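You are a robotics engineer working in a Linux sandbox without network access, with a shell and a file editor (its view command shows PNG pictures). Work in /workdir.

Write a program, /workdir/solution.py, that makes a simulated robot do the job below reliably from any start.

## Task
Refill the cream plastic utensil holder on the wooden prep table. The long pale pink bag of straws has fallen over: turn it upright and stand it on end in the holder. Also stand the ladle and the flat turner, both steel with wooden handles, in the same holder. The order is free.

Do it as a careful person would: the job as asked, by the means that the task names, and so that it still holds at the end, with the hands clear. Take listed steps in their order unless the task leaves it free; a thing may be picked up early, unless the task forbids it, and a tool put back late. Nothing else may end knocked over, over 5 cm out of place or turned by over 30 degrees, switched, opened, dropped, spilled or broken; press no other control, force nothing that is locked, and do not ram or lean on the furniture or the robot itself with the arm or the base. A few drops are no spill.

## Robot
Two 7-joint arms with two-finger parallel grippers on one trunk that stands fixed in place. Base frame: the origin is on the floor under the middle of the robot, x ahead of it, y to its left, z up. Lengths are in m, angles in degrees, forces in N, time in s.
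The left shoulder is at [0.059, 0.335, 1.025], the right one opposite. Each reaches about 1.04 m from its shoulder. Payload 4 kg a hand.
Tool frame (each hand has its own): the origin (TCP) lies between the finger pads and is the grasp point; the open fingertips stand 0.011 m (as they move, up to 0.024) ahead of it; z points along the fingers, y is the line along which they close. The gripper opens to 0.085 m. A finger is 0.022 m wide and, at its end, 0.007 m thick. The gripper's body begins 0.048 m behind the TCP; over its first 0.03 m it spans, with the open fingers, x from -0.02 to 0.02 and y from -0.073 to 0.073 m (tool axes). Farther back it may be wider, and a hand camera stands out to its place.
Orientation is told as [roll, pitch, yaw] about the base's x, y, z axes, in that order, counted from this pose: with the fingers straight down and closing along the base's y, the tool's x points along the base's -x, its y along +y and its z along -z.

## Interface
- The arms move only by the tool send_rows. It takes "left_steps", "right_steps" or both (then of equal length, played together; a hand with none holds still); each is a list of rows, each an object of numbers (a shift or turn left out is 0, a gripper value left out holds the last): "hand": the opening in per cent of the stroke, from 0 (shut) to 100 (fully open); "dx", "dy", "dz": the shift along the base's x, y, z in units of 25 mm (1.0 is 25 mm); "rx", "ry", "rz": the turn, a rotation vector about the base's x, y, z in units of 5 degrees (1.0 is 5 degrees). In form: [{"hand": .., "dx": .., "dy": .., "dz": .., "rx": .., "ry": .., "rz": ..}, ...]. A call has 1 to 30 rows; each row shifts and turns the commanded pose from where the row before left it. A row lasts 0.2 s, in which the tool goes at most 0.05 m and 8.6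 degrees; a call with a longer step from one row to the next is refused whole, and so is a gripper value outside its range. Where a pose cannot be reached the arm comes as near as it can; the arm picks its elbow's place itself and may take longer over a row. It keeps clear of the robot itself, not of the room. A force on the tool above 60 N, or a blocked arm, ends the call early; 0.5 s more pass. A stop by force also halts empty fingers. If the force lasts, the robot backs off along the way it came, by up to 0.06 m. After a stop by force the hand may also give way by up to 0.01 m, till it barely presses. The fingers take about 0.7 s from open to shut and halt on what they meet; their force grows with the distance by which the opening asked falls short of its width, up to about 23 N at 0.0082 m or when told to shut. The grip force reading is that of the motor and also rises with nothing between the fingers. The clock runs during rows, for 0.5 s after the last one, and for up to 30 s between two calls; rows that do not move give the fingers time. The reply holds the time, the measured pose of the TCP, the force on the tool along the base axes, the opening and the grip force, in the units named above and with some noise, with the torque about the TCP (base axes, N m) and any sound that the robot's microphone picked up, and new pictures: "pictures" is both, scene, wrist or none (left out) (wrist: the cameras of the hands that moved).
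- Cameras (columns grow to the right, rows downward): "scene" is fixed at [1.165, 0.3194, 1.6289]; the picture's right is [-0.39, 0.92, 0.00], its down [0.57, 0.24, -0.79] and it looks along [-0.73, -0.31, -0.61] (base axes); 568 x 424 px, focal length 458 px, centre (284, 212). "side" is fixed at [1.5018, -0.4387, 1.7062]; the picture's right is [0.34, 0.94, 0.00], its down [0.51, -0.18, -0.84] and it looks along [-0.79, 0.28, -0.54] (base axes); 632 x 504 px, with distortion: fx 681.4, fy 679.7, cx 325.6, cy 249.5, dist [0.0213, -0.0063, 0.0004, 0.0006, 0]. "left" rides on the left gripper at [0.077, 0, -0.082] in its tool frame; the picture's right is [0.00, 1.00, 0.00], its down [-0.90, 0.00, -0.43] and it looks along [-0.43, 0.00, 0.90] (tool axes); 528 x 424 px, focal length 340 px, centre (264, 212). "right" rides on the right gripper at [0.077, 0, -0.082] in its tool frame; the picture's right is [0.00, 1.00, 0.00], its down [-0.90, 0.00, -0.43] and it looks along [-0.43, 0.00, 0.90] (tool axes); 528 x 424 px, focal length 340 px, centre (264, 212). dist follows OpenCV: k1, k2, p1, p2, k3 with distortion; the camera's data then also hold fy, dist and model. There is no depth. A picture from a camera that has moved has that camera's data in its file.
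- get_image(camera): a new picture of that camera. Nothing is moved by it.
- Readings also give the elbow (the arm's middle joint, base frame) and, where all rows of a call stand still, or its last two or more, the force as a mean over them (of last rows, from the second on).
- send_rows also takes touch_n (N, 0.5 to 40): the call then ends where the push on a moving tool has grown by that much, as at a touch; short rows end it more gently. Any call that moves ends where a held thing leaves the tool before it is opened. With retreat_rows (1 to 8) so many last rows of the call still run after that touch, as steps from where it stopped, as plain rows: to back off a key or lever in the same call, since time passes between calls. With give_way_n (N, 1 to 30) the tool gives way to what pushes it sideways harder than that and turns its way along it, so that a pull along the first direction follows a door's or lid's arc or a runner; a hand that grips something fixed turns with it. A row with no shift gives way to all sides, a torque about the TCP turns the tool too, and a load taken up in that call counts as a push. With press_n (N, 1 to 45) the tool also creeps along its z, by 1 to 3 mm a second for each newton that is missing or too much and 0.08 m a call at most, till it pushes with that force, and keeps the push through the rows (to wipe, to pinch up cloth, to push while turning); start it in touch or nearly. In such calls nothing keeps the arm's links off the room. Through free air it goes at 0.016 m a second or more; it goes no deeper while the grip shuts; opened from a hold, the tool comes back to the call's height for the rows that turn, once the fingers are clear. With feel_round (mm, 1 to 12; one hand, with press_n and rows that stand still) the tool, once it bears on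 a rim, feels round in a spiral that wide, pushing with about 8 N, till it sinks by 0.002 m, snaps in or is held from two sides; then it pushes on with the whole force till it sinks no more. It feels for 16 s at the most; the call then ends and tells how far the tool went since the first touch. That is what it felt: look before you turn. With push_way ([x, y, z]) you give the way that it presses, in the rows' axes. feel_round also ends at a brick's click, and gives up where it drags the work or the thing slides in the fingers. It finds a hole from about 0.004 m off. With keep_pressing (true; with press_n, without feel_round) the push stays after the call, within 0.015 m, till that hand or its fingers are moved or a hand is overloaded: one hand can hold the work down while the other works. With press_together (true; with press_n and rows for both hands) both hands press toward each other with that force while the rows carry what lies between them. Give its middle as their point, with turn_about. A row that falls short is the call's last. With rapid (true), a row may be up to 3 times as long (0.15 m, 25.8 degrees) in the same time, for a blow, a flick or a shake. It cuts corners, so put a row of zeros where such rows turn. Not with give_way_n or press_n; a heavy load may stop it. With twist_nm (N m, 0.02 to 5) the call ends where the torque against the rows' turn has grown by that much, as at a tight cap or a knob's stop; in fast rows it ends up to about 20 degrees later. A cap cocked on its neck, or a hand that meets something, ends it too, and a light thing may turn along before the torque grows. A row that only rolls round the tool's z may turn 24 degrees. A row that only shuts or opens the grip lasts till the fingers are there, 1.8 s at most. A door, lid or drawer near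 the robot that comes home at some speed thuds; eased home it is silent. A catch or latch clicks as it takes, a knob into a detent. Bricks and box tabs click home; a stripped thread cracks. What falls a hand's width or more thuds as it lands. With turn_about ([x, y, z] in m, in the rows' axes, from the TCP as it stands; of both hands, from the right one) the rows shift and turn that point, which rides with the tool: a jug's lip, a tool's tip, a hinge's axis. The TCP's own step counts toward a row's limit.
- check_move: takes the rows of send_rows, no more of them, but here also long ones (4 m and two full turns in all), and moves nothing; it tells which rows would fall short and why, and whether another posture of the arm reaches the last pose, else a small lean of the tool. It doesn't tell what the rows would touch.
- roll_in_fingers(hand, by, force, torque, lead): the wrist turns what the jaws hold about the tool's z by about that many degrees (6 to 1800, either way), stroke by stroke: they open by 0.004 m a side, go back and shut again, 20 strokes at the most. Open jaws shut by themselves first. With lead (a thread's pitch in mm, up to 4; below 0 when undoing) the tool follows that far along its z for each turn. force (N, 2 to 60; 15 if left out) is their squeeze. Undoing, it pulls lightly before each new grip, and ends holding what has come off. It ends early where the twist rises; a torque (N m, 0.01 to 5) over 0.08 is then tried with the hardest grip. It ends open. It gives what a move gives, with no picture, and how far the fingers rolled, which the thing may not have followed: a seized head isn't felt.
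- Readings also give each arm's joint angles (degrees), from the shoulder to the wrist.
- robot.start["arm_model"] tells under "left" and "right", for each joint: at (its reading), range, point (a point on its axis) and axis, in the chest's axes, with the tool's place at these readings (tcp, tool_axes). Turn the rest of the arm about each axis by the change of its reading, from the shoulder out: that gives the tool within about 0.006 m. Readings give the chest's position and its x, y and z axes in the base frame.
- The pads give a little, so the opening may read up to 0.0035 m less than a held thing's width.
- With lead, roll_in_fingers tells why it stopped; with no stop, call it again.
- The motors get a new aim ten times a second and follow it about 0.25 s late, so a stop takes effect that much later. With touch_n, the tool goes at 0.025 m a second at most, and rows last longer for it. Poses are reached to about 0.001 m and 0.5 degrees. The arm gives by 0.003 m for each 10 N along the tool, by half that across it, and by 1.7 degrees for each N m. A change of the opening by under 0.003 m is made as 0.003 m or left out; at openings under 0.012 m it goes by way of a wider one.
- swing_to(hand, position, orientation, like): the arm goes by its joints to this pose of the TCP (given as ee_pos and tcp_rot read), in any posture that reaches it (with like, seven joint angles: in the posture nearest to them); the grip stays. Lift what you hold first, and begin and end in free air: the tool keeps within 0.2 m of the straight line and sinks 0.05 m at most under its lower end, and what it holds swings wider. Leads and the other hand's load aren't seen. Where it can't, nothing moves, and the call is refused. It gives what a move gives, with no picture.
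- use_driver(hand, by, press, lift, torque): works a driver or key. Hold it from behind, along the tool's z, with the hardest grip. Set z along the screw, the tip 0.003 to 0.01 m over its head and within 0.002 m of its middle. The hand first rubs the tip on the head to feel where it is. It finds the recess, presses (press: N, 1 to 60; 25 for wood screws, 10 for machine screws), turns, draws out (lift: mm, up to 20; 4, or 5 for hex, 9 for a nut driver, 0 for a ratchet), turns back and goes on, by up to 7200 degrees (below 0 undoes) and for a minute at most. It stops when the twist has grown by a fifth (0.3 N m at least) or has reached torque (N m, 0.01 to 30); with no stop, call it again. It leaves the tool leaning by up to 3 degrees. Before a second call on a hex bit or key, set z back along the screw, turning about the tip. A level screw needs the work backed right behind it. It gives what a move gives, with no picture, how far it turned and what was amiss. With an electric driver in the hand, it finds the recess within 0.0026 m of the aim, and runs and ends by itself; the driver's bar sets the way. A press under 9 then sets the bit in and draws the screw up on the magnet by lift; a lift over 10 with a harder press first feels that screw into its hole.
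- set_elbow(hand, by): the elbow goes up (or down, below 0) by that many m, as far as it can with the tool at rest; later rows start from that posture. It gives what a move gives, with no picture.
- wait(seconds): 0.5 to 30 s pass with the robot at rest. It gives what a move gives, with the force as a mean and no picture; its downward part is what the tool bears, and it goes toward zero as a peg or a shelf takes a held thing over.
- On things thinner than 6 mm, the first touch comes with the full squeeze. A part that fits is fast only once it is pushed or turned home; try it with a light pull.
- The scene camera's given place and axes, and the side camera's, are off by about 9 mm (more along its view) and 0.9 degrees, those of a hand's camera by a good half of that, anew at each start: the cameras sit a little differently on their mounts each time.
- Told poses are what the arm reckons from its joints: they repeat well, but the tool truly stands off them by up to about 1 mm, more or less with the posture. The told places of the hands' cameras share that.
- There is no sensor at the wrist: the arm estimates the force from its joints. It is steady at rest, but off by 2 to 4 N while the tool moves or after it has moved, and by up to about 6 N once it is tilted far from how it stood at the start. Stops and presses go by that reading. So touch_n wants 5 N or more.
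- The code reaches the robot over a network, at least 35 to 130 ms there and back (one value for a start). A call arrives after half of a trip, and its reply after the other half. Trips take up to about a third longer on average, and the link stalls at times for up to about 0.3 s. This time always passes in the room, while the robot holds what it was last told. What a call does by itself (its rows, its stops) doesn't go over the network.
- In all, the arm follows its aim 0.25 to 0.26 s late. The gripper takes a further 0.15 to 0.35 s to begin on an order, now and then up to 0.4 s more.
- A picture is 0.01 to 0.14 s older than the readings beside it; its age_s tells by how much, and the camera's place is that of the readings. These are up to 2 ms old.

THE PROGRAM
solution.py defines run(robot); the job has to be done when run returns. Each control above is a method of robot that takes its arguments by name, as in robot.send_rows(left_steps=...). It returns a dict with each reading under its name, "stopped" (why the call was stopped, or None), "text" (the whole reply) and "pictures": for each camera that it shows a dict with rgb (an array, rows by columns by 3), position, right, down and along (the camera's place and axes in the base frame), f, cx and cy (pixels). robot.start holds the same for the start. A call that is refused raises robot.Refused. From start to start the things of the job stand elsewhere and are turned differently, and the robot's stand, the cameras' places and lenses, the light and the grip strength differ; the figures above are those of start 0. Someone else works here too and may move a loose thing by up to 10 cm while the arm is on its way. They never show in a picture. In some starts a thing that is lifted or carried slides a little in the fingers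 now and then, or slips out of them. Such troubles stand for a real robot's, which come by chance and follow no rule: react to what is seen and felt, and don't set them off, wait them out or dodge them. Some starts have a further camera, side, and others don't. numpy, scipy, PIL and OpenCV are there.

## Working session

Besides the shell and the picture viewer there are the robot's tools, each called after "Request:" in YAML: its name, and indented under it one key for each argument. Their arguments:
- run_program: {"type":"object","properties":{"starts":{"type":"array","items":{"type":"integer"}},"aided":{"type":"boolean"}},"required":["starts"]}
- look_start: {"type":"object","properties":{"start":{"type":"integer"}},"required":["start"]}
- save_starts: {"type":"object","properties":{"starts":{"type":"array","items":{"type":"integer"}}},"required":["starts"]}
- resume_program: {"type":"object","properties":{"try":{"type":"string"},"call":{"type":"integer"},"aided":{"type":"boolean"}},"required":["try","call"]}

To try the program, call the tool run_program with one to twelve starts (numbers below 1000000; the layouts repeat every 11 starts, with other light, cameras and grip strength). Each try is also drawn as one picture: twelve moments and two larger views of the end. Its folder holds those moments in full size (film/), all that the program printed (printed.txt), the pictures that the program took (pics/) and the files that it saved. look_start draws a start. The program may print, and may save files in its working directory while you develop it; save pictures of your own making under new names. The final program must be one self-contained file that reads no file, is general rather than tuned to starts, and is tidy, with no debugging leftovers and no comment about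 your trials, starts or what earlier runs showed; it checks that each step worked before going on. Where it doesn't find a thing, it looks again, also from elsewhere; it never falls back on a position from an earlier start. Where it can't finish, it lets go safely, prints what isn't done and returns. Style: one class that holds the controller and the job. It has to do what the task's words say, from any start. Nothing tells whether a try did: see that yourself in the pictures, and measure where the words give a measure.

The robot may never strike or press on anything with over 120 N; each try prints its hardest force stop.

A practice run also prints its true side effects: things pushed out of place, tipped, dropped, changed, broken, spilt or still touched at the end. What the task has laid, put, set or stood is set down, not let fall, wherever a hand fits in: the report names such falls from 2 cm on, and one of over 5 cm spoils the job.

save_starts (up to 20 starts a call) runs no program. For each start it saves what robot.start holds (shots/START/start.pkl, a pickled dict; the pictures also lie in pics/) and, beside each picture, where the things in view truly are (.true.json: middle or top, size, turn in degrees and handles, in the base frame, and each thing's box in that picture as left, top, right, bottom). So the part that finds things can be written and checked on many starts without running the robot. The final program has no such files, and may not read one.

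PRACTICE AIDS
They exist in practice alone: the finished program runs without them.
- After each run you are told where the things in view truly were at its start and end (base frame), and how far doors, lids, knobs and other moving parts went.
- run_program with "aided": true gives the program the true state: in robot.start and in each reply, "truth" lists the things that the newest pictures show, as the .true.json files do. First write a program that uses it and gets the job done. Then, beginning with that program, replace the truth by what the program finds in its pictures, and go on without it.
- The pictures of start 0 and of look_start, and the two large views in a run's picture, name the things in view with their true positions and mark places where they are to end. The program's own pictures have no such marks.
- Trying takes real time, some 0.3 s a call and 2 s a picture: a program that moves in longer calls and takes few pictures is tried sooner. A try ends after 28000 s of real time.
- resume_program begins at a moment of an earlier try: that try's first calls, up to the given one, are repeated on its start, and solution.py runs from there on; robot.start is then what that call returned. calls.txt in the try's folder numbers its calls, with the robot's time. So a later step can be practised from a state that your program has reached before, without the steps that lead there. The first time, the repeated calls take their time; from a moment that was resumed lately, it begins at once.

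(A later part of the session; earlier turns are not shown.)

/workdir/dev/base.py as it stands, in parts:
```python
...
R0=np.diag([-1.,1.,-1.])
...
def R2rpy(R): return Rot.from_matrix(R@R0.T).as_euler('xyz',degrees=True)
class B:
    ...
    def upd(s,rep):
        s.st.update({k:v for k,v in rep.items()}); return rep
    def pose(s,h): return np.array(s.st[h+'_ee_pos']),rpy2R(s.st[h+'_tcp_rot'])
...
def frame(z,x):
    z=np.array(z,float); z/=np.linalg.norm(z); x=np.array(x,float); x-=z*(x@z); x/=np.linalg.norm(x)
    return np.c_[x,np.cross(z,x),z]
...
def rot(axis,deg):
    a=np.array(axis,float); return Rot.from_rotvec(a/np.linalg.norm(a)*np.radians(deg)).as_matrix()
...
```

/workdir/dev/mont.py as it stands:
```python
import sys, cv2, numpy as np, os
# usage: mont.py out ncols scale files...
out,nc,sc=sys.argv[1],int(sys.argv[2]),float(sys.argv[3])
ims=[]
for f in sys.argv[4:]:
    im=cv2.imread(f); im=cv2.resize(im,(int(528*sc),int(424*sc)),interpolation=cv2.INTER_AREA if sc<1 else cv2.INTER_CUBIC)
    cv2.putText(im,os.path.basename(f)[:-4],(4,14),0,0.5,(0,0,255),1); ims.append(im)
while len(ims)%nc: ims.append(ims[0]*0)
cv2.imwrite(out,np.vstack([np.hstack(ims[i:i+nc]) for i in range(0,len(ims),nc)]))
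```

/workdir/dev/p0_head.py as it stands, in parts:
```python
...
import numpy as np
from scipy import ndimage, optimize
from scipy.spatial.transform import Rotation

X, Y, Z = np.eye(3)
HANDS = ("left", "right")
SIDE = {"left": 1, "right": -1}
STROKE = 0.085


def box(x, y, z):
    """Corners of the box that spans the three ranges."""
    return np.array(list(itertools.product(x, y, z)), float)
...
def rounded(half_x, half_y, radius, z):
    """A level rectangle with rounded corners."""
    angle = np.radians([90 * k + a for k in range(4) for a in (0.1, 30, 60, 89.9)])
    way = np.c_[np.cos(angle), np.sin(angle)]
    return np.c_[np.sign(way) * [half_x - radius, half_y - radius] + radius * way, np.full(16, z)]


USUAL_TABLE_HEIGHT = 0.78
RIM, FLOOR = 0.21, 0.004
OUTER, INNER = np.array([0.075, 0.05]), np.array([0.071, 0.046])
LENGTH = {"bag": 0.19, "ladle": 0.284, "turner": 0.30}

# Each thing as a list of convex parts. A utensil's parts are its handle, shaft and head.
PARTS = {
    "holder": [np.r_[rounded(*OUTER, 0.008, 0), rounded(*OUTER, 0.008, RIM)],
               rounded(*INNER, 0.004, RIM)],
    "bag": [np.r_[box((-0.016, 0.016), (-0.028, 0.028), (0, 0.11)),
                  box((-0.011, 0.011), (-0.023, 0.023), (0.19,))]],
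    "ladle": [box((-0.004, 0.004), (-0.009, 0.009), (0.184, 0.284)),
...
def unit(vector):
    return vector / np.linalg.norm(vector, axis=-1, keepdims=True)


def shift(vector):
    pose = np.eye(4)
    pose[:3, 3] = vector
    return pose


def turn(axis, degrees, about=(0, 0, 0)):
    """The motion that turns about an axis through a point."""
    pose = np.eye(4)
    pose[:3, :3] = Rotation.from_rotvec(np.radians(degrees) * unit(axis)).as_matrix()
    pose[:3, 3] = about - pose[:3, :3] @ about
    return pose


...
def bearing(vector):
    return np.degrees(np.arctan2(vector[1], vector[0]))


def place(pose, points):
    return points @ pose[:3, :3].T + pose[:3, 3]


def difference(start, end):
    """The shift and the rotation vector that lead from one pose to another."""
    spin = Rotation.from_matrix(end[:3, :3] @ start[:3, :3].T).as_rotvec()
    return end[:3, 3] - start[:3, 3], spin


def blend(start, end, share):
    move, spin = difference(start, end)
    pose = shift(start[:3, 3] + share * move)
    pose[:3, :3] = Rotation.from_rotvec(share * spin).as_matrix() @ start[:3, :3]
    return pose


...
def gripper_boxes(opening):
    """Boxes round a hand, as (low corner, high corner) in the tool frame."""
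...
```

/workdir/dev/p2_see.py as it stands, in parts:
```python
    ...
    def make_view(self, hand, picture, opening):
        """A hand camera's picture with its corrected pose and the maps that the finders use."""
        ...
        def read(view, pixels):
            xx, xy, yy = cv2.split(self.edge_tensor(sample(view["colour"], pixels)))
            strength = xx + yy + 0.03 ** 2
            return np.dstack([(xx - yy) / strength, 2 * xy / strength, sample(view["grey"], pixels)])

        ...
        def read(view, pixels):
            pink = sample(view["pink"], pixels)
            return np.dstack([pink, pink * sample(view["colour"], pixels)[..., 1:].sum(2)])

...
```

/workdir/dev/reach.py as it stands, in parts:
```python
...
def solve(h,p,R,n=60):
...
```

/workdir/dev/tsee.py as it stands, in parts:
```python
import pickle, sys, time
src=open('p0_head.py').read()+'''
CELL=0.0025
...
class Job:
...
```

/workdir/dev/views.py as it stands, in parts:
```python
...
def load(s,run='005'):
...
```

```bash
cd /workdir; head -14 runs/008_start0/printed.txt | cut -c1-220; ls runs/008_start0/pics/*.png | xargs -n1 basename | tr '\n' ' '
```

```text
left t 3.2 at [0.4213 0.3501 1.2002] err mm 1.3 deg 0.1 q [-16.1, 8.1, -15.8, 69.7, 2.2, 102.4, 91.0] F [0.4, -0.3, -0.3] open 0.0853 0.0
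left t 6.6 at [0.3513 0.3014 1.1516] err mm 2.5 deg 2.7 q [-46.9, -3.0, 24.2, 145.4, -67.8, 94.8, 145.8] F [-3.3, -0.4, 3.2] open 0.0853 0.1
right t 10.2 at [ 0.5405 -0.2359  1.1065] err mm 1.6 deg 0.3 q [22.1, 24.6, 19.5, 64.7, -8.1, 91.7, 74.4] F [1.2, 1.2, 0.9] open 0.0853 0.0
right t 12.4 at [ 0.5409 -0.2338  0.836 ] err mm 1.2 deg 0.2 q [20.8, 38.2, 15.2, 94.8, -12.5, 48.8, 78.7] F [0.2, 0.9, 1.3] open 0.0853 0.1
right t 13.4 at [ 0.5408 -0.2345  0.8079] err mm 0.9 deg 0.1 q [20.0, 40.8, 14.1, 96.2, -13.2, 44.7, 79.3] F [0.5, 1.3, 0.6] open 0.0853 0.0
grip right 0 0.002 17.2 [0.6, 0.3, -0.9]
right t 18.1 at [ 0.541  -0.2334  1.0574] err mm 1.1 deg 0.2 q [22.8, 25.4, 18.9, 72.5, -7.9, 83.3, 74.3] F [0.2, 0.8, -2.2] open 0.002 17.9
   hang [-0.003 -0.033 -0.078] deg off vertical 22.7 [0.538, -0.266, 0.979] [[0.506, -0.297, 0.91], [0.56, -0.308, 0.898], [0.544, -0.222, 1.034], [0.519, -0.237, 1.016]] 1.051
right t 20.8 at [ 0.5407 -0.2348  1.2064] err mm 0.7 deg 0.3 q [-2.4, 20.8, 13.1, 62.0, -40.3, 99.5, 90.6] F [0.2, 1.0, 2.1] open 0.002 17.3
right t 24.5 at [0.4774 0.0611 1.1859] err mm 1.2 deg 0.2 q [31.4, 18.4, 4.6, 69.0, -31.0, 73.0, 58.6] F [2.1, 0.3, 0.6] open 0.002 17.9
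   hang [-0.   -0.01 -0.09] deg off vertical 6.4 [0.477, 0.051, 1.096] [[0.446, 0.034, 1.02], [0.496, 0.013, 1.01], [0.506, 0.05, 1.099], [0.462, 0.08, 1.135]] 1.182
right t 27.3 at [0.4764 0.0613 1.065 ] err mm 0.5 deg 0.3 q [31.1, 20.8, 3.7, 87.8, -36.4, 55.2, 71.1] F [0.9, 1.0, 2.3] open 0.002 17.5
   hang [ 0.001 -0.008 -0.09 ] deg off vertical 5.3 [0.477, 0.053, 0.975] [[0.445, 0.039, 0.912], [0.498, 0.021, 0.888], [0.506, 0.054, 0.978], [0.46, 0.079, 1.015]] 1.061
right t 32.2 at [0.4773 0.0613 0.9642] err mm 1.0 deg 0.3 q [29.2, 27.1, 1.1, 98.1, -45.1, 41.9, 84.7] F [1.9, -0.6, 2.8] open 0.002 17.5
000_left.png 000_right.png 000_scene.png 000_side.png 005_right.png 012_scene.png 016_left.png 017_right.png 018_scene.png 020_left.png 021_scene.png 023_left.png 024_right.png 025_scene.png 028_right.png 029_scene.png 031_right.png 032_scene.png 036_right.png 037_scene.png 039_right.png 042_right.png 043_scene.png 
```

```bash
cd /workdir
P=runs/008_start0/pics; python3 dev/mont.py dev/m.png 3 0.9 $P/016_left.png $P/017_right.png $P/018_scene.png $P/023_left.png $P/028_right.png $P/005_right.png; python3 - <<'E'
import pickle
S=pickle.load(open('/workdir/shots/0/start.pkl','rb'))
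print(S['arm_model']['left']); print(S['arm_model']['right']['range']); print({k:v for k,v in S['pictures']['scene'].items() if k!='rgb'})
E
```

```text
{'at': [-8.86, 9.12, -33.06, 74.64, 4.98, 97.64, 156.82], 'range': [[-175.0, 175.0], [-126.0, 126.0], [-175.0, 175.0], [2.0, 145.0], [-175.0, 175.0], [-117.0, 117.0], [-175.0, 175.0]], 'point': [[0.06, 0.33, -0.1284], [0.0592, 0.3353, 0.0], [0.0911, 0.3467, 0.2077], [0.1215, 0.3461, 0.416], [0.3088, 0.2589, 0.4444], [0.4052, 0.2174, 0.4585], [0.4052, 0.2171, 0.291]], 'axis': [[0.0, 0.0, -1.0], [-0.154, 0.9881, 0.0], [0.1566, 0.0244, 0.9874], [0.4031, 0.9111, -0.0864], [0.9109, -0.3904, 0.1334], [0.3939, 0.9191, -0.0004], [0.0003, -0.0005, -1.0]], 'slides': [False, False, False, False, False, False, False], 'tcp': [0.4052, 0.2171, 0.149], 'tool_axes': [[-1.0, 0.0003, -0.0003], [0.0003, 1.0, -0.0005], [0.0003, -0.0005, -1.0]]}
[[-175.0, 175.0], [-126.0, 126.0], [-175.0, 175.0], [2.0, 145.0], [-175.0, 175.0], [-117.0, 117.0], [-175.0, 175.0]]
{'position': array([1.165 , 0.3194, 1.6289]), 'right': array([-0.3934,  0.9194,  0.    ]), 'down': array([ 0.5653,  0.2419, -0.7886]), 'along': array([-0.7251, -0.3102, -0.6149]), 'f': 457.5, 'cx': 284.0, 'cy': 212.0, 'age_s': 0.108}
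```

View /workdir/dev/m.png

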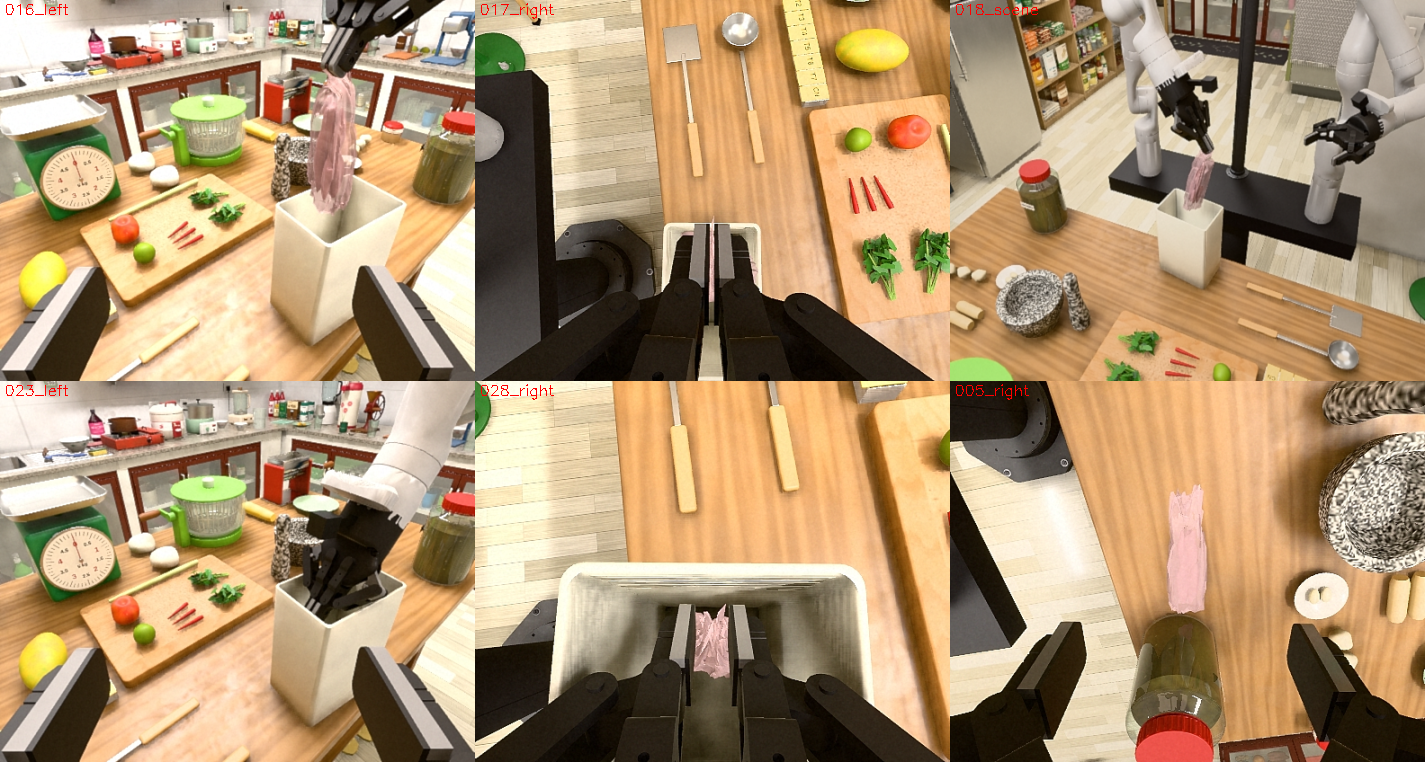

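```bash
cd /workdir/dev; cat > tmask.py <<'E'
import sys
exec(open('tsee.py').read().split('import json')[0])
ims=[]
for s in (0,6,2):
    L=pickle.load(open(f'../runs/005_start{s}/log.pkl','rb')); j=Job()
    row=[]
    for e in [e for e in L if e['cam']=='right']:
        v=j.make_view('right',e['pic'],0.085); im=v['rgb'].copy(); m=v['clutter']>0.5
        cs,_=cv2.findContours(np.uint8(m),cv2.RETR_LIST,cv2.CHAIN_APPROX_NONE); cv2.drawContours(im,cs,-1,(0,255,255),2)
        row.append(cv2.resize(im,None,fx=0.6,fy=0.6,interpolation=cv2.INTER_AREA))
    ims.append(np.hstack(row))
cv2.imwrite('m.png',np.vstack(ims)[:,:,::-1])
E
python3 tmask.py
```

```text
(no output)
```

View /workdir/dev/m.png

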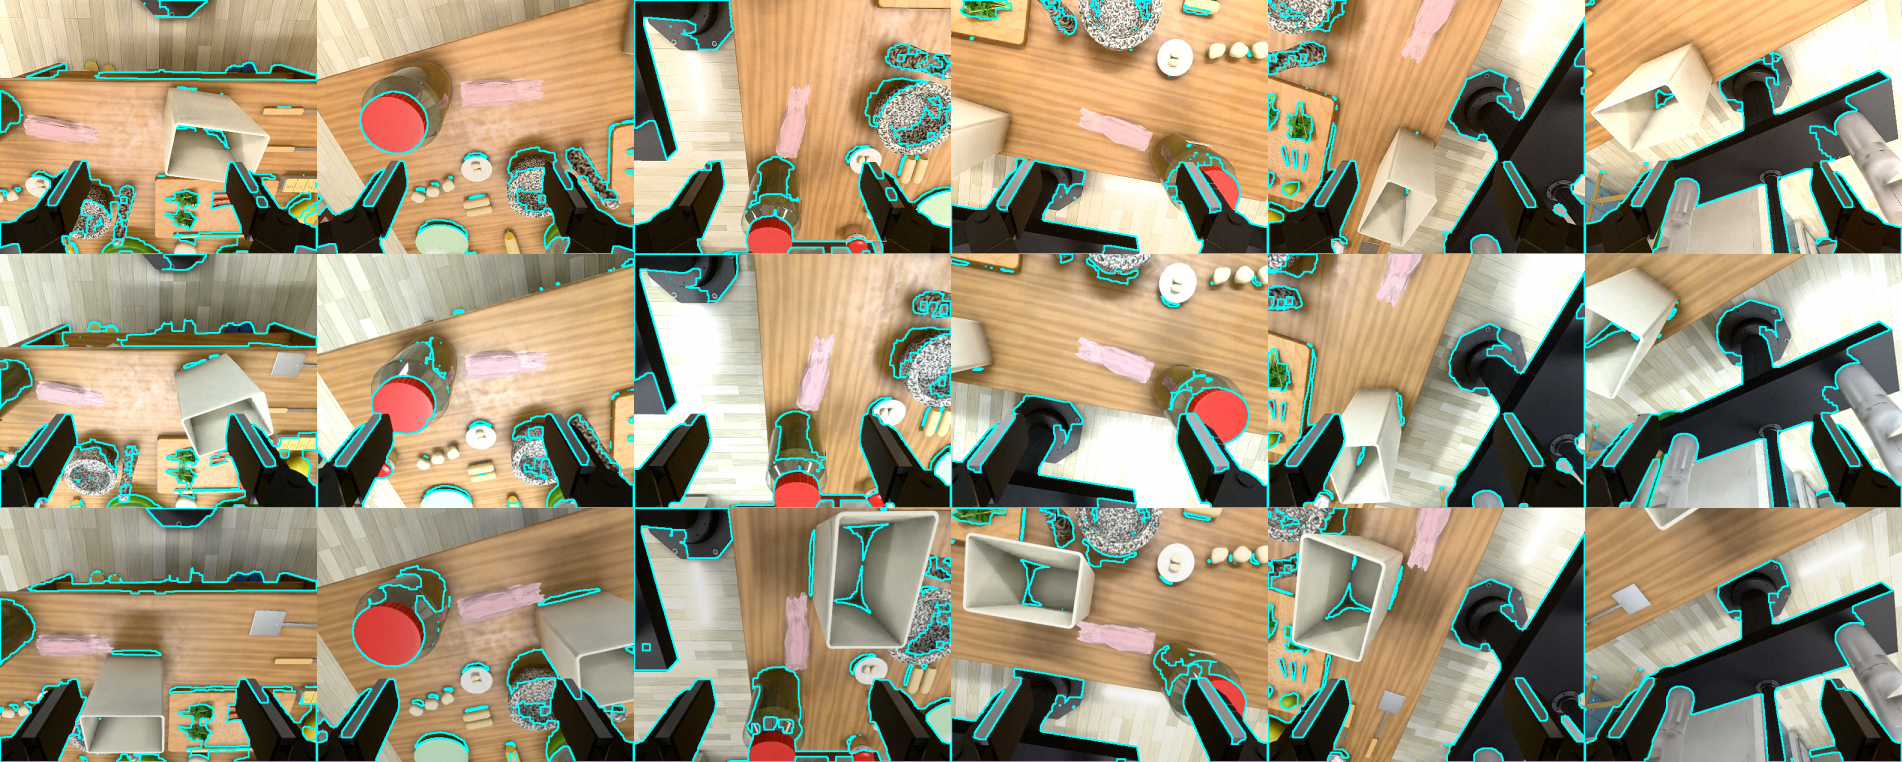

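```bash
cd /workdir/dev; cat > tmask.py <<'E'
import sys
exec(open('tsee.py').read().split('import json')[0])
ims=[]
for s in (0,6,2,4):
    L=pickle.load(open(f'../runs/005_start{s}/log.pkl','rb')); j=Job()
    row=[]
    for e in [e for e in L if e['cam']=='right']:
        v=j.make_view('right',e['pic'],0.085); im=v['rgb'].copy()
        logs = np.log(cv2.GaussianBlur(np.float32(im), (0, 0), 0.8) + 8)
        light, red, blue = logs[..., 1], logs[..., 0] - logs[..., 1], logs[..., 2] - logs[..., 1]
        wood=(light>np.log(75))&(red>0.1)&(red<0.6)&(blue<-0.15)&(v['clear']>0)
        l0,r0,b0=[np.median(c[wood]) for c in (light,red,blue)]
        print(s,np.exp(l0).round(),r0.round(2),b0.round(2),wood.mean().round(2))
        strange=(light<l0-0.9)|(red>r0+0.3)|((red<r0-0.07)&((light<l0-0.15)|(blue<b0)))
        m=cv2.morphologyEx(np.uint8(strange), cv2.MORPH_CLOSE,np.ones((9, 9)))>0
        im[m]=im[m]*0.5+np.array([0,127,127])
        row.append(cv2.resize(im,None,fx=0.6,fy=0.6,interpolation=cv2.INTER_AREA))
    ims.append(np.hstack(row))
cv2.imwrite('m.png',np.vstack(ims)[:,:,::-1])
E
python3 tmask.py | paste - - - - - -
```

```text
0 168.0 0.23 -0.31 0.5	0 174.0 0.26 -0.36 0.54	0 177.0 0.27 -0.37 0.42	0 184.0 0.28 -0.4 0.54	0 174.0 0.27 -0.38 0.35	0 192.0 0.28 -0.41 0.22
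6 180.0 0.19 -0.3 0.27	6 193.0 0.19 -0.3 0.39	6 188.0 0.18 -0.29 0.31	6 181.0 0.2 -0.33 0.48	6 179.0 0.19 -0.31 0.29	6 164.0 0.2 -0.34 0.1
2 156.0 0.22 -0.32 0.32	2 141.0 0.22 -0.32 0.39	2 131.0 0.23 -0.34 0.24	2 154.0 0.23 -0.33 0.42	2 154.0 0.22 -0.32 0.26	2 148.0 0.23 -0.34 0.24
4 141.0 0.22 -0.36 0.37	4 145.0 0.21 -0.32 0.39	4 145.0 0.22 -0.34 0.3	4 140.0 0.22 -0.36 0.45	4 155.0 0.22 -0.35 0.35	4 147.0 0.23 -0.39 0.26
```

View /workdir/dev/m.png

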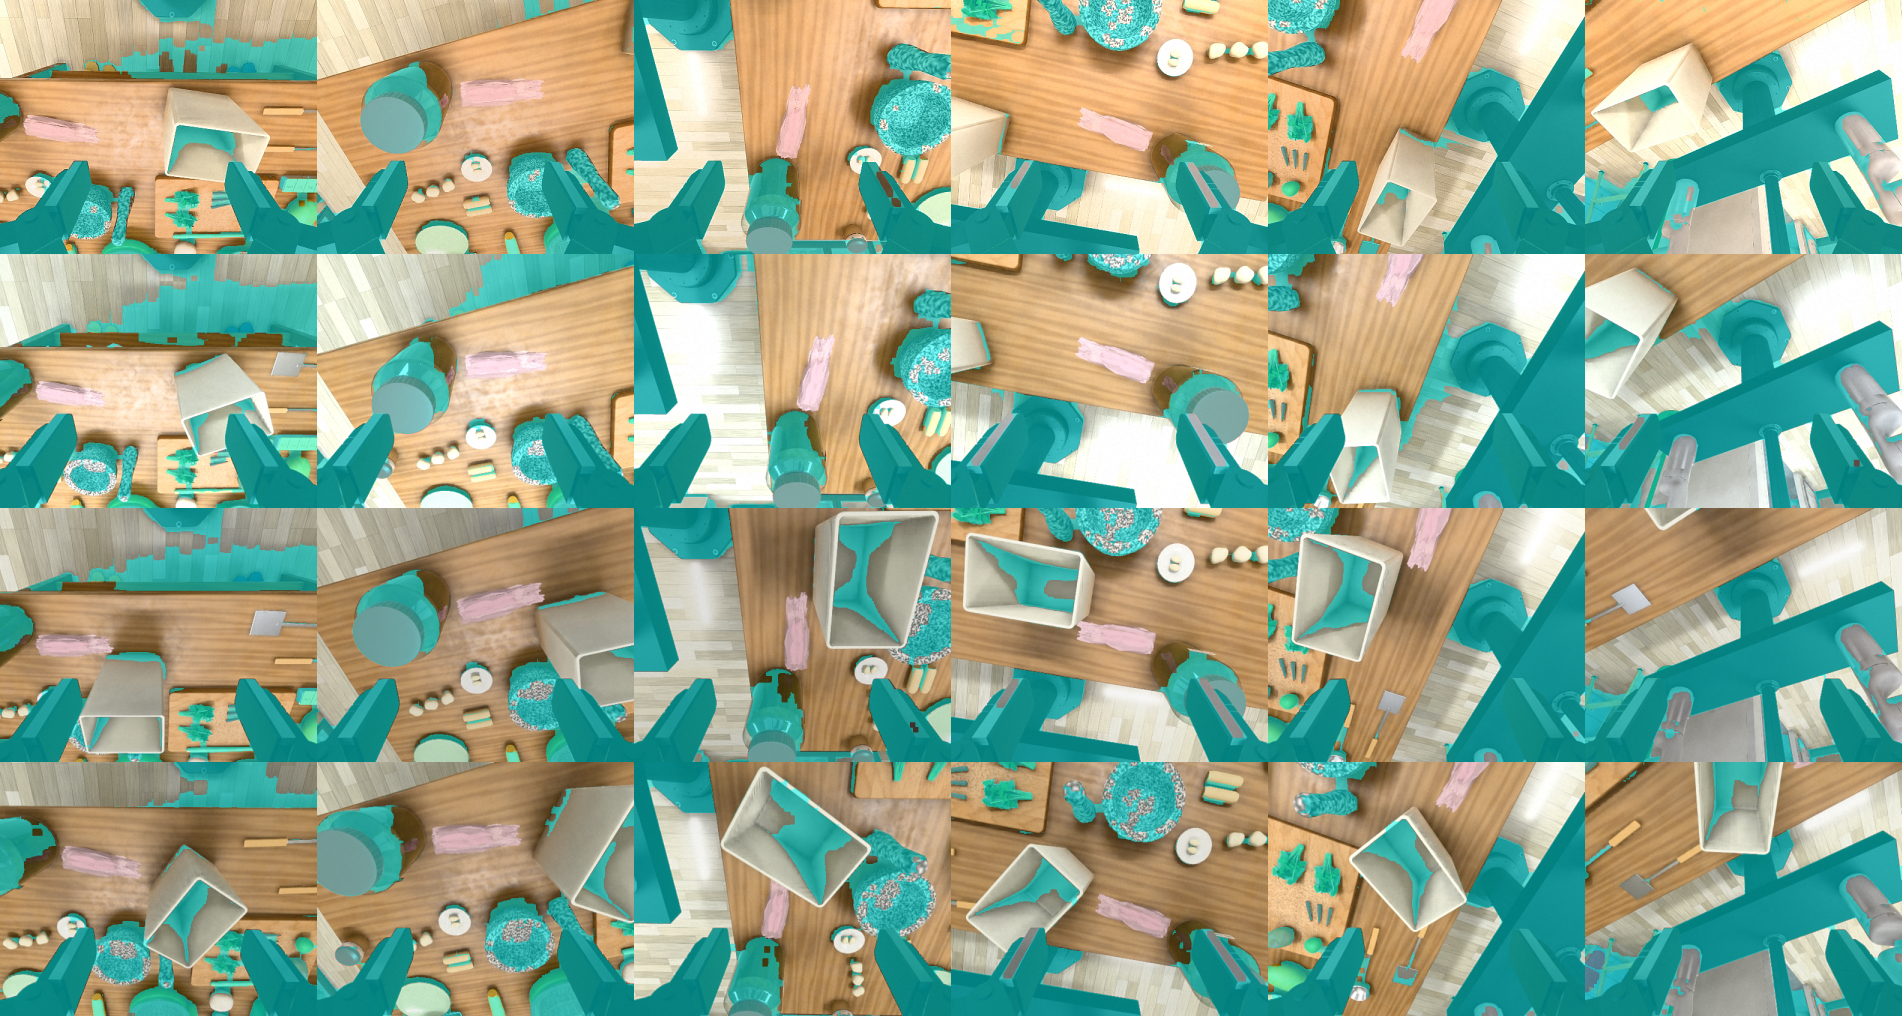

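```bash
cd /workdir; cat dev/base.py > solution.py; cat >> solution.py <<'E'
def run(robot):
    b=B(robot)
    def sw(h,p,R,like):
        t=b.st['clock']; t0=time.time()
        try: rep=b.upd(robot.swing_to(hand=h,position=[float(x) for x in p],orientation=[float(x) for x in R2rpy(R)],like=like))
        except robot.Refused as e: print('REFUSED',e); return
        pp,RR=b.pose(h); print(h,'dt %.1f real %.1f'%(b.st['clock']-t,time.time()-t0),'err %.1f %.1f'%(1000*np.linalg.norm(pp-p),np.degrees(Rot.from_matrix(R@RR.T).magnitude())),b.st[h+'_joint angles'],rep['stopped'])
        return rep
    print(b.st['left_joint angles'],b.st['right_joint angles'])
    rep=sw('right',[0.47,-0.36,1.14],rot(Z,-15)@R0,[0,20,0,60,0,97,160]); print(rep['text'][:400])
    sw('left',[0.47,0.36,1.14],rot(Z,15)@R0,[0,20,0,60,0,97,160])
    sw('left',[0.52,0.2,1.14],rot(Z,90)@R0,[17,23,3,60,-1,97,75])
    sw('left',[0.52,0.2,1.14],rot(Z,-90)@R0,[17,23,3,60,-1,97,-105])
    sw('left',[0.5,0.05,1.2],frame([0,-1,0],Z),[-40,42,-58,100,-67,62,123])
    sw('left',[0.52,0.2,1.14],rot(Z,90)@R0,[17,23,3,60,-1,97,75])
    sw('left',[0.52,0.25,1.14],rot(Z,100)@R0,[17,23,3,60,-1,97,65])
    sw('left',[0.47,-0.3,1.14],rot(Z,100)@R0,[60,43,3,40,-1,97,65])
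    t0=time.time(); t=b.st['clock']; r=robot.check_move(left_steps=[{'dz':-4},{'dx':20}]); print(r['text'],r.keys(),time.time()-t0)
E
```

```text
(no output)
```

Request:
run_program:
  starts: [4]
  aided: true

```text
start 4: the program ran to its end; ended at 43 s after 9 calls; force stops 0; side effects: none; picture: runs/009_start4/film.png
truly, at the start (base frame, m): ladle middle [0.54, 0.215, 0.793], turned 93.0 degrees; turner middle [0.42, 0.111, 0.784], turned 92.0 degrees; straw bag middle [0.477, -0.36, 0.795], turned 169.0 degrees; utensil holder middle [0.516, -0.178, 0.885], turned -34.0 degrees; sour plum jar middle [0.43, -0.53, 0.88], turned 90.0 degrees; stone pestle middle [0.69, -0.215, 0.865], turned 90.0 degrees
truly, at the end (base frame, m): ladle middle [0.54, 0.215, 0.793], turned 93.0 degrees; turner middle [0.42, 0.111, 0.784], turned 92.0 degrees; straw bag middle [0.477, -0.36, 0.795], turned 169.0 degrees; sour plum jar middle [0.43, -0.53, 0.88], turned 90.0 degrees; utensil holder middle [0.516, -0.178, 0.885], turned -34.0 degrees; morning pill box sunday lid middle [0.641, 0.26, 0.804], turned to -0.0 degrees (shut 0.0, open 110.0); morning pill box saturday lid middle [0.641, 0.29, 0.804], turned to -0.0 degrees (shut 0.0, open 110.0); morning pill box friday lid middle [0.641, 0.32, 0.804], turned to -0.0 degrees (shut 0.0, open 110.0); morning pill box thursday lid middle [0.641, 0.35, 0.804], turned to -0.0 degrees (shut 0.0, open 110.0); lime middle [0.69, 0.16, 0.822], turned 90.0 degrees; morning pill box wednesday lid middle [0.641, 0.38, 0.804], turned to -0.0 degrees (shut 0.0, open 110.0); morning pill box middle [0.645, 0.35, 0.791], turned -90.0 degrees; morning pill box tuesday lid middle [0.641, 0.41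, 0.804], turned to -0.0 degrees (shut 0.0, open 110.0); stone pestle middle [0.69, -0.215, 0.865], turned 90.0 degrees; morning pill box monday lid middle [0.641, 0.44, 0.804], turned to -0.0 degrees (shut 0.0, open 110.0); garlic clove middle [0.651, -0.47, 0.795], turned 90.0 degrees
truly, parts that move: morning pill box thursday lid turns from 0 (shut) to 110 (open) degrees: -0 at the start, -0 to -0 on the way, -0 at the end; morning pill box wednesday lid turns from 0 (shut) to 110 (open) degrees: -0 at the start, -0 to -0 on the way, -0 at the end; morning pill box friday lid turns from 0 (shut) to 110 (open) degrees: -0 at the start, -0 to -0 on the way, -0 at the end; morning pill box tuesday lid turns from 0 (shut) to 110 (open) degrees: -0 at the start, -0 to -0 on the way, -0 at the end; morning pill box saturday lid turns from 0 (shut) to 110 (open) degrees: -0 at the start, -0 to -0 on the way, -0 at the end; morning pill box monday lid turns from 0 (shut) to 110 (open) degrees: -0 at the start, -0 to -0 on the way, -0 at the end; morning pill box sunday lid turns from 0 (shut) to 110 (open) degrees: -0 at the start, -0 to -0 on the way, -0 at the end
[36.9, 12.8, -3.9, 68.4, 0.9, 98.8, 139.5] [132.1, -18.5, 92.3, 78.5, 18.7, 100.1, 143.6]
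right dt 7.1 real 25.1 err 0.6 0.1 [-11.5, 13.8, -9.7, 73.7, 2.2, 92.8, 167.3] None
clock: 7.1
left_ee_pos: [0.3696, 0.0712, 1.174]
left_tcp_rot: [0.0, -0.1, -0.1]
left_force: [0.1, -1.1, -2.0]
left_ft_torque: [0.14, 0.0, 0.01]
left_opening: 0.0853
left_grasp_force: 0.1
left_joint angles: [36.9, 12.8, -3.9, 68.4, 0.9, 98.8, 139.5]
left_elbow: [0.1371, 0.279, 1.435]
right_ee_pos: [0.4699, -0.3603, 1.1395]
right_tcp_rot: [0.1, 0.0, -14.9]
right_force: [1.1, 1.6, 1.2]
right_ft_torqu
left dt 3.0 real 11.3 err 0.2 0.2 [-12.2, 13.9, -10.6, 73.5, 2.4, 92.9, 167.2] None
left dt 5.3 real 19.2 err 0.6 0.3 [15.6, 23.5, -0.1, 59.5, 0.1, 97.2, 74.3] None
left dt 9.8 real 35.6 err 0.2 0.3 [17.7, 23.0, 3.7, 60.2, -1.4, 96.6, -104.3] None
solution.py:59: UserWarning: Gimbal lock detected. Setting third angle to zero since it is not possible to uniquely determine all angles.
  sw('left',[0.5,0.05,1.2],frame([0,-1,0],Z),[-40,42,-58,100,-67,62,123])
left dt 12.1 real 41.8 err 0.4 0.2 [-40.0, 42.1, -59.1, 99.6, -66.1, 61.7, 121.9] None
left dt 4.4 real 15.2 err 0.3 0.0 [16.1, 23.2, 0.9, 59.8, -0.3, 96.9, 74.7] None
left dt 1.0 real 3.3 err 0.3 0.2 [11.8, 21.5, 3.5, 62.4, -1.2, 96.2, 71.1] None
REFUSED it found no way there; nothing moved
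left hand would fall short: row 2 (row 2: joint 4 at its end (1 is at the shoulder); short by 0.305 m and 0.0 degrees; no clear posture reaches the last pose from here) dict_keys(['stopped', 'text', 'left hand would fall short', 'truth', 'pictures']) 0.7236843109130859
```

```bash
cd /workdir
cd dev; python3 - <<'E'
s=open('p0_head.py').read()
s=s.replace('''from scipy import ndimage, optimize
''','''from scipy import ndimage, optimize, spatial
''')
s=s.replace('''HANDS = ("left", "right")
SIDE = {"left": 1, "right": -1}
STROKE = 0.085
''','''HANDS = ("left", "right")
OTHER = {"left": "right", "right": "left"}
FINGERS_DOWN = np.diag([-1.0, 1.0, -1.0])
STROKE = 0.085
TOUCH = 6
CELL = 0.0025
''')
s=s.replace('''LENGTH = {"bag": 0.19, "ladle": 0.284, "turner": 0.30}
''','''LENGTH = {"bag": 0.19, "ladle": 0.284, "turner": 0.30}
HANDLE_LENGTH = 0.1
''')
s=s.replace('''def difference(start, end):''','''def raised(pose, height):
    return shift(height * Z) @ pose


def between(start, end):
    """The pose of one frame as seen from another."""
    return np.linalg.inv(start) @ end


def difference(start, end):''')
s+='''

def clearance(tool, opening, points):
    """The distance from a hand to the nearest of the points, up to 0.1 m."""
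    local = place(np.linalg.inv(tool), points)
    local = local[(np.abs(local - [0, 0, -0.14]) < [0.2, 0.18, 0.27]).all(1), None]
    low, high = gripper_boxes(opening).transpose(1, 0, 2)
    outside = np.maximum(low - local, local - high)
    gaps = np.linalg.norm(np.maximum(outside, 0), axis=2) + np.minimum(outside.max(2), 0)
    return gaps.min(initial=0.1)


def surface(parts):
    """Points along the edges of convex parts."""
    points = [np.linspace(a, b, 2 + int(np.linalg.norm(a - b) / 0.008))
              for part in parts for face in part[spatial.ConvexHull(part).simplices]
              for a, b in itertools.combinations(face, 2)]
    points = np.concatenate(points)
    return points[np.unique(np.rint(points / 0.006), axis=0, return_index=True)[1]]


def routes(start, end, inward):
    """Several ways between two tool poses. They rise or sink early and travel sideways late.

    They differ in the sense and timing of the turn about the vertical, and in how far they bend
    toward the given point.
    """
    share = np.linspace(0, 1, 9)[1:, None]
    height = np.sin(share * np.pi / 2) if end[2, 3] > start[2, 3] else share ** 2
    line = start[:3, 3] + (end[:3, 3] - start[:3, 3]) * np.c_[share ** 2, share ** 2, height]
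    bend = np.sin(share * np.pi) * unit((inward - line[3]) * [1, 1, 0])
    short = (bearing(end[:3, 1]) - bearing(start[:3, 1]) + 180) % 360 - 180
    tilt = Rotation.from_rotvec(share * difference(turn(Z, short) @ start, end)[1])
    ways = []
    for yaw in (short, short - np.copysign(360, short))[:1 + (abs(short) > 60)]:
        for timing in (share, np.sin(share * np.pi / 2), share ** 2):
            spin = Rotation.from_rotvec(np.radians(yaw) * timing * Z) * tilt
            for depth in (0, 0.1):
                way = np.tile(np.eye(4), (len(share), 1, 1))
                way[:, :3, :3] = spin.as_matrix() @ start[:3, :3]
                way[:, :3, 3] = line + depth * bend
                ways.append((way, depth + abs(yaw) / 900))
    return ways


SURFACE = {name: surface(PARTS[name]) for name in LENGTH}
SURFACE["holder"] = np.concatenate([
    np.linspace(a, b, 2 + int(np.linalg.norm(a - b) / 0.008)) for z in np.linspace(0, RIM, 11)
    for a, b in zip(rounded(*OUTER, 0.008, z), np.roll(rounded(*OUTER, 0.008, z), 1, 0))])
CAMERA_MOUNT = frame((0.077, 0, -0.082), np.array([-0.43, 0, 0.903]), Y)

# The left hand's tour over the table as (position, yaw, pitch); the right hand mirrors it.
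TOUR = [((0.45, 0.38, 1.18), 30, 0), ((0.52, 0.20, 1.15), 90, 0), ((0.56, 0.30, 1.17), 170, 15),
        ((0.50, 0.22, 1.17), 250, 0), ((0.47, 0.19, 1.17), 195, -8)]
REST_POSTURE = (-12, 14, -8, 66, 2, 100, 150)
'''
open('p0_head.py','w').write(s)
E
cat > p1_move.py <<'E'


class Refill:
    """Finds the things, plans and makes the arms' moves, and sees the job through."""

    def __init__(self, robot):
        self.robot = robot
        self.now = dict(robot.start)
        self.arms = {hand: {key: np.array(value) for key, value in model.items()}
                     for hand, model in robot.start["arm_model"].items()}
        self.mount_error = {camera: np.eye(4) for camera in (*HANDS, "scene")}
        self.table = USUAL_TABLE_HEIGHT
        self.cells = np.mgrid[0.25:0.9:CELL, -0.8:0.8:CELL, :1].reshape(3, -1, 640).transpose(1, 2, 0)
        self.table_edge = None
        self.clutter = None
        self.holder = None
        self.lying = {}
        self.standing = {}
        self.holding = None
        self.trail = []
        self.log = []  # DEV
        self.began = __import__("time").time()  # DEV

    def trace(self, *words):  # DEV
        print("%.0f" % self.now["clock"], *[np.round(w, 3) if isinstance(w, (float, np.floating, np.ndarray)) else w for w in words])  # DEV
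#DEV
    # ---------------------------------------------------------------- moving

    def pose(self, hand):
        pose = shift(self.now[hand + "_ee_pos"])
        angles = Rotation.from_euler("xyz", self.now[hand + "_tcp_rot"], degrees=True)
        pose[:3, :3] = angles.as_matrix() @ FINGERS_DOWN
        return pose

    def joints(self, hand):
        return np.array(self.now[hand + "_joint angles"], float)

    def opening(self, hand):
        return self.now[hand + "_opening"]

    def rows(self, hand, poses):
        """The rows that lead a hand from where it is through the poses."""
        rows = []
        for start, end in zip([self.pose(hand), *poses], poses):
            move, spin = difference(start, end)
            values = np.r_[move / 0.025, np.degrees(spin) / 5].tolist()
            rows.append(dict(zip(("dx", "dy", "dz", "rx", "ry", "rz"), values)))
        return rows

    def in_reach(self, hand, poses):
        reply = self.robot.check_move(**{hand + "_steps": self.rows(hand, list(poses))})
        if "fall short" in reply["text"]: self.trace("short", reply["text"])  # DEV
        return "fall short" not in reply["text"]

    def play(self, paths, pace, **options):
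        """Lead each hand through its poses in even steps. Returns why it was stopped, or None."""
        steps = {}
        for hand, poses in paths.items():
            poses = [self.pose(hand), *poses]
            run = np.cumsum([0] + [max(np.linalg.norm(move) / 0.05, np.linalg.norm(spin) / 0.15, 1e-6)
                                   for move, spin in map(difference, poses, poses[1:])])
            marks = np.linspace(0, run[-1], int(run[-1] / pace) + 2)[1:]
            legs = np.clip(np.searchsorted(run, marks), 1, len(run) - 1)
            steps[hand] = [blend(poses[i - 1], poses[i], (mark - run[i - 1]) / (run[i] - run[i - 1]))
                           for i, mark in zip(legs, marks)]
        count = max(map(len, steps.values())) + 1
        for first in range(0, count, 30):
            rows = {hand + "_steps": self.rows(hand, (poses + poses[-1:] * count)[:count][first:][:30])
                    for hand, poses in steps.items()}
            self.now.update(self.robot.send_rows(**rows, **options))
            if self.now["stopped"]:
                self.trace("stopped", self.now["stopped"][:110])  # DEV
                return self.now["stopped"]
        return None

    def move(self, hand, poses, pace=0.85):
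        """Move through free air; anything but a clean arrival is an error."""
        if not self.in_reach(hand, poses):
            raise RuntimeError("the arm cannot go the planned way")
        if self.holding:
            self.trail += [self.pose(hand), *poses[:-1]]
        stopped = self.play({hand: poses}, pace)
        self.trace("  moved", hand, self.pose(hand)[:3, 3], self.joints(hand).round(), self.opening(hand))  # DEV
        if stopped or np.linalg.norm(difference(self.pose(hand), poses[-1])[0]) > 0.01:
            raise RuntimeError(stopped or "the hand fell short")

    def feel(self, hand, pose):
        """Move slowly to a pose. Returns how far from it a touch has stopped the hand."""
        for force in (TOUCH, TOUCH + 2, TOUCH + 2):
            before = self.pose(hand)
            stopped = self.play({hand: [pose]}, 0.1, touch_n=force)
            if not stopped or np.linalg.norm(difference(before, self.pose(hand))[0]) < 0.004:
                break
            if np.linalg.norm(difference(self.pose(hand), pose)[0]) < 0.02:
                break
        self.trace("  felt", hand, self.pose(hand)[:3, 3], difference(self.pose(hand), pose)[0], self.now[hand + "_force"])  # DEV
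        return np.linalg.norm(difference(self.pose(hand), pose)[0])

    def grip(self, hand, opening):
        self.now.update(self.robot.send_rows(**{hand + "_steps": [{"hand": 100 * opening / STROKE}]}))
        self.trace("  grip", hand, opening, self.opening(hand), self.now[hand + "_grasp_force"])  # DEV

    def tour_pose(self, hand, position, yaw, pitch):
        pose = turn(Z, yaw, position) @ frame(position, -Z, -X) @ turn(Y, pitch)
        mirror = np.diag([1, 1 if hand == "left" else -1, 1, 1])
        return mirror @ pose @ mirror

    def rise(self, hand):
        """Lift a hand above everything on the table."""
        pose = self.pose(hand)
        if pose[2, 3] < self.table + 0.35:
            self.play({hand: [raised(pose, self.table + 0.37 - pose[2, 3])]}, 0.85)

    def rest(self, hand):
        """Bring an empty hand to its own side, with the arm in its most relaxed posture."""
        self.rise(hand)
        goal = self.tour_pose(hand, *TOUR[0])
        for way in self.best_ways(hand, [goal])[:1]:
            if self.in_reach(hand, way["path"]):
                self.play({hand: way["path"]}, 0.85)
        angles = Rotation.from_matrix(goal[:3, :3] @ FINGERS_DOWN).as_euler("xyz", degrees=True)
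        posture = np.array(REST_POSTURE)
        if np.abs(self.joints(hand) - posture).max() > 25:
            self.now.update(self.robot.swing_to(hand=hand, position=goal[:3, 3].tolist(),
                                                orientation=angles.tolist(), like=posture.tolist()))
        if self.opening(hand) < STROKE - 0.003:
            self.grip(hand, STROKE)

    # ---------------------------------------------------------------- the arms' reach

    def chain(self, hand, joints):
        """For rows of joint angles: a point on each axis, the axes, and the tool's pose."""
        arm = self.arms[hand]
        spin = np.tile(np.eye(3), (len(joints), 1, 1))
        offset = np.array(self.robot.start["chest position"])
        points, axes = [], []
        for angle, point, axis in zip(np.radians(joints - arm["at"]).T, arm["point"], unit(arm["axis"])):
            points.append(spin @ point + offset)
            axes.append(spin @ axis)
            spin = spin @ Rotation.from_rotvec(np.outer(angle, axis)).as_matrix()
            offset = points[-1] - spin @ point
        return (np.stack(points, 1), np.stack(axes, 1), spin @ arm["tcp"] + offset,
                spin @ arm["tool_axes"].T)

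    @staticmethod
    def skeleton(points, tcp):
        """Points along the forearm and the hand."""
        elbow, wrist = points[:, 3], points[:, 5]
        return np.stack([elbow, (elbow + wrist) / 2, wrist, (2 * wrist + tcp) / 3,
                         (wrist + 2 * tcp) / 3, tcp], 1)

    def follow(self, hand, joints, paths):
        """Foresee how an arm tracks each of many paths, moving its joints as little as it can.

        Returns the last joint angles, the least room to a joint's end on the way (negative where
        the arm fails or comes near the trunk or the table) and the points that the arm sweeps.
        """
        low, high = self.arms[hand]["range"].T
        room, swept = np.full(len(paths), np.inf), []
        for target in paths.transpose(1, 0, 2, 3):
            for steps_left in (3, 2, 1, 1, 0):
                points, axes, tcp, spin = self.chain(hand, joints)
                twist = Rotation.from_matrix(target[:, :3, :3] @ spin.transpose(0, 2, 1)).as_rotvec()
                error = np.c_[target[:, :3, 3] - tcp, 0.3 * twist]
                if steps_left:
                    slopes = np.concatenate([np.cross(axes, tcp[:, None] - points), 0.3 * axes], 2)
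                    gram = slopes.transpose(0, 2, 1) @ slopes + 1e-4 * np.eye(6)
                    change = slopes @ np.linalg.solve(gram, error[..., None] / steps_left)
                    joints = np.clip(joints + np.degrees(change[..., 0]), low, high)
            spare = np.minimum(joints - low, high - joints)
            spare[:, 3] = np.minimum(spare[:, 3], (joints[:, 3] - low[3]) / 2)
            arm = self.skeleton(points, tcp)
            sound = ((np.linalg.norm(error, axis=1) < 0.003)
                     & (arm[:, :3, 2].min(1) > self.table + 0.25)
                     & (np.linalg.norm(arm[..., :2], axis=2).min(1) > 0.13))
            room = np.minimum(room, np.where(sound, spare.min(1), -1))
            swept.append(arm)
        return joints, room, np.concatenate(swept, 1)

    def arm_points(self, hand):
        points, _, tcp, _ = self.chain(hand, self.joints(hand)[None])
        return self.skeleton(points, tcp)[0]

    def extend(self, hand, ways, legs):
        """Lengthen each way by each of the legs that legs(way) gives, as far as the arm can follow.

        A leg is a pose to travel to, further poses to pass straight through, a cost and whatever
        else is to be noted. Returns the new ways, the cheapest first.
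        """
        shoulder = self.arms[hand]["point"][1]
        options = [(way, np.array([*route, *poses[1:]]), cost + detour, notes)
                   for way in ways for poses, cost, notes in legs(way)
                   for route, detour in routes(way["path"][-1], poses[0], shoulder)]
        if not options:
            return []
        outcomes = self.follow(hand, np.array([option[0]["joints"] for option in options]),
                               np.array([option[1] for option in options]))
        longer = [dict(way, **notes, path=path, joints=joints, swept=np.r_[way["swept"], swept],
                       cost=way["cost"] + cost + (1 - min(room, 20) / 20) ** 2)
                  for (way, path, cost, notes), joints, room, swept in zip(options, *outcomes)
                  if room > 2]
        return sorted(longer, key=lambda way: way["cost"])

    def way_so_far(self, hand, **notes):
        """The empty way that begins and ends where the hand is."""
        return dict(notes, hand=hand, path=[self.pose(hand)], joints=self.joints(hand),
                    swept=self.arm_points(hand), cost=0)

    def best_ways(self, hand, goals, costs=itertools.repeat(0)):
        """Ways for an empty hand to any of the goals that keep away from the other arm."""
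        ways = self.extend(hand, [self.way_so_far(hand)],
                           lambda _: [([goal], cost, {}) for goal, cost in zip(goals, costs)])
        other = spatial.cKDTree(self.arm_points(OTHER[hand]))
        return [way for way in ways if other.query(way["swept"])[0].min() > 0.15]
E
```

```text
(no output)
```

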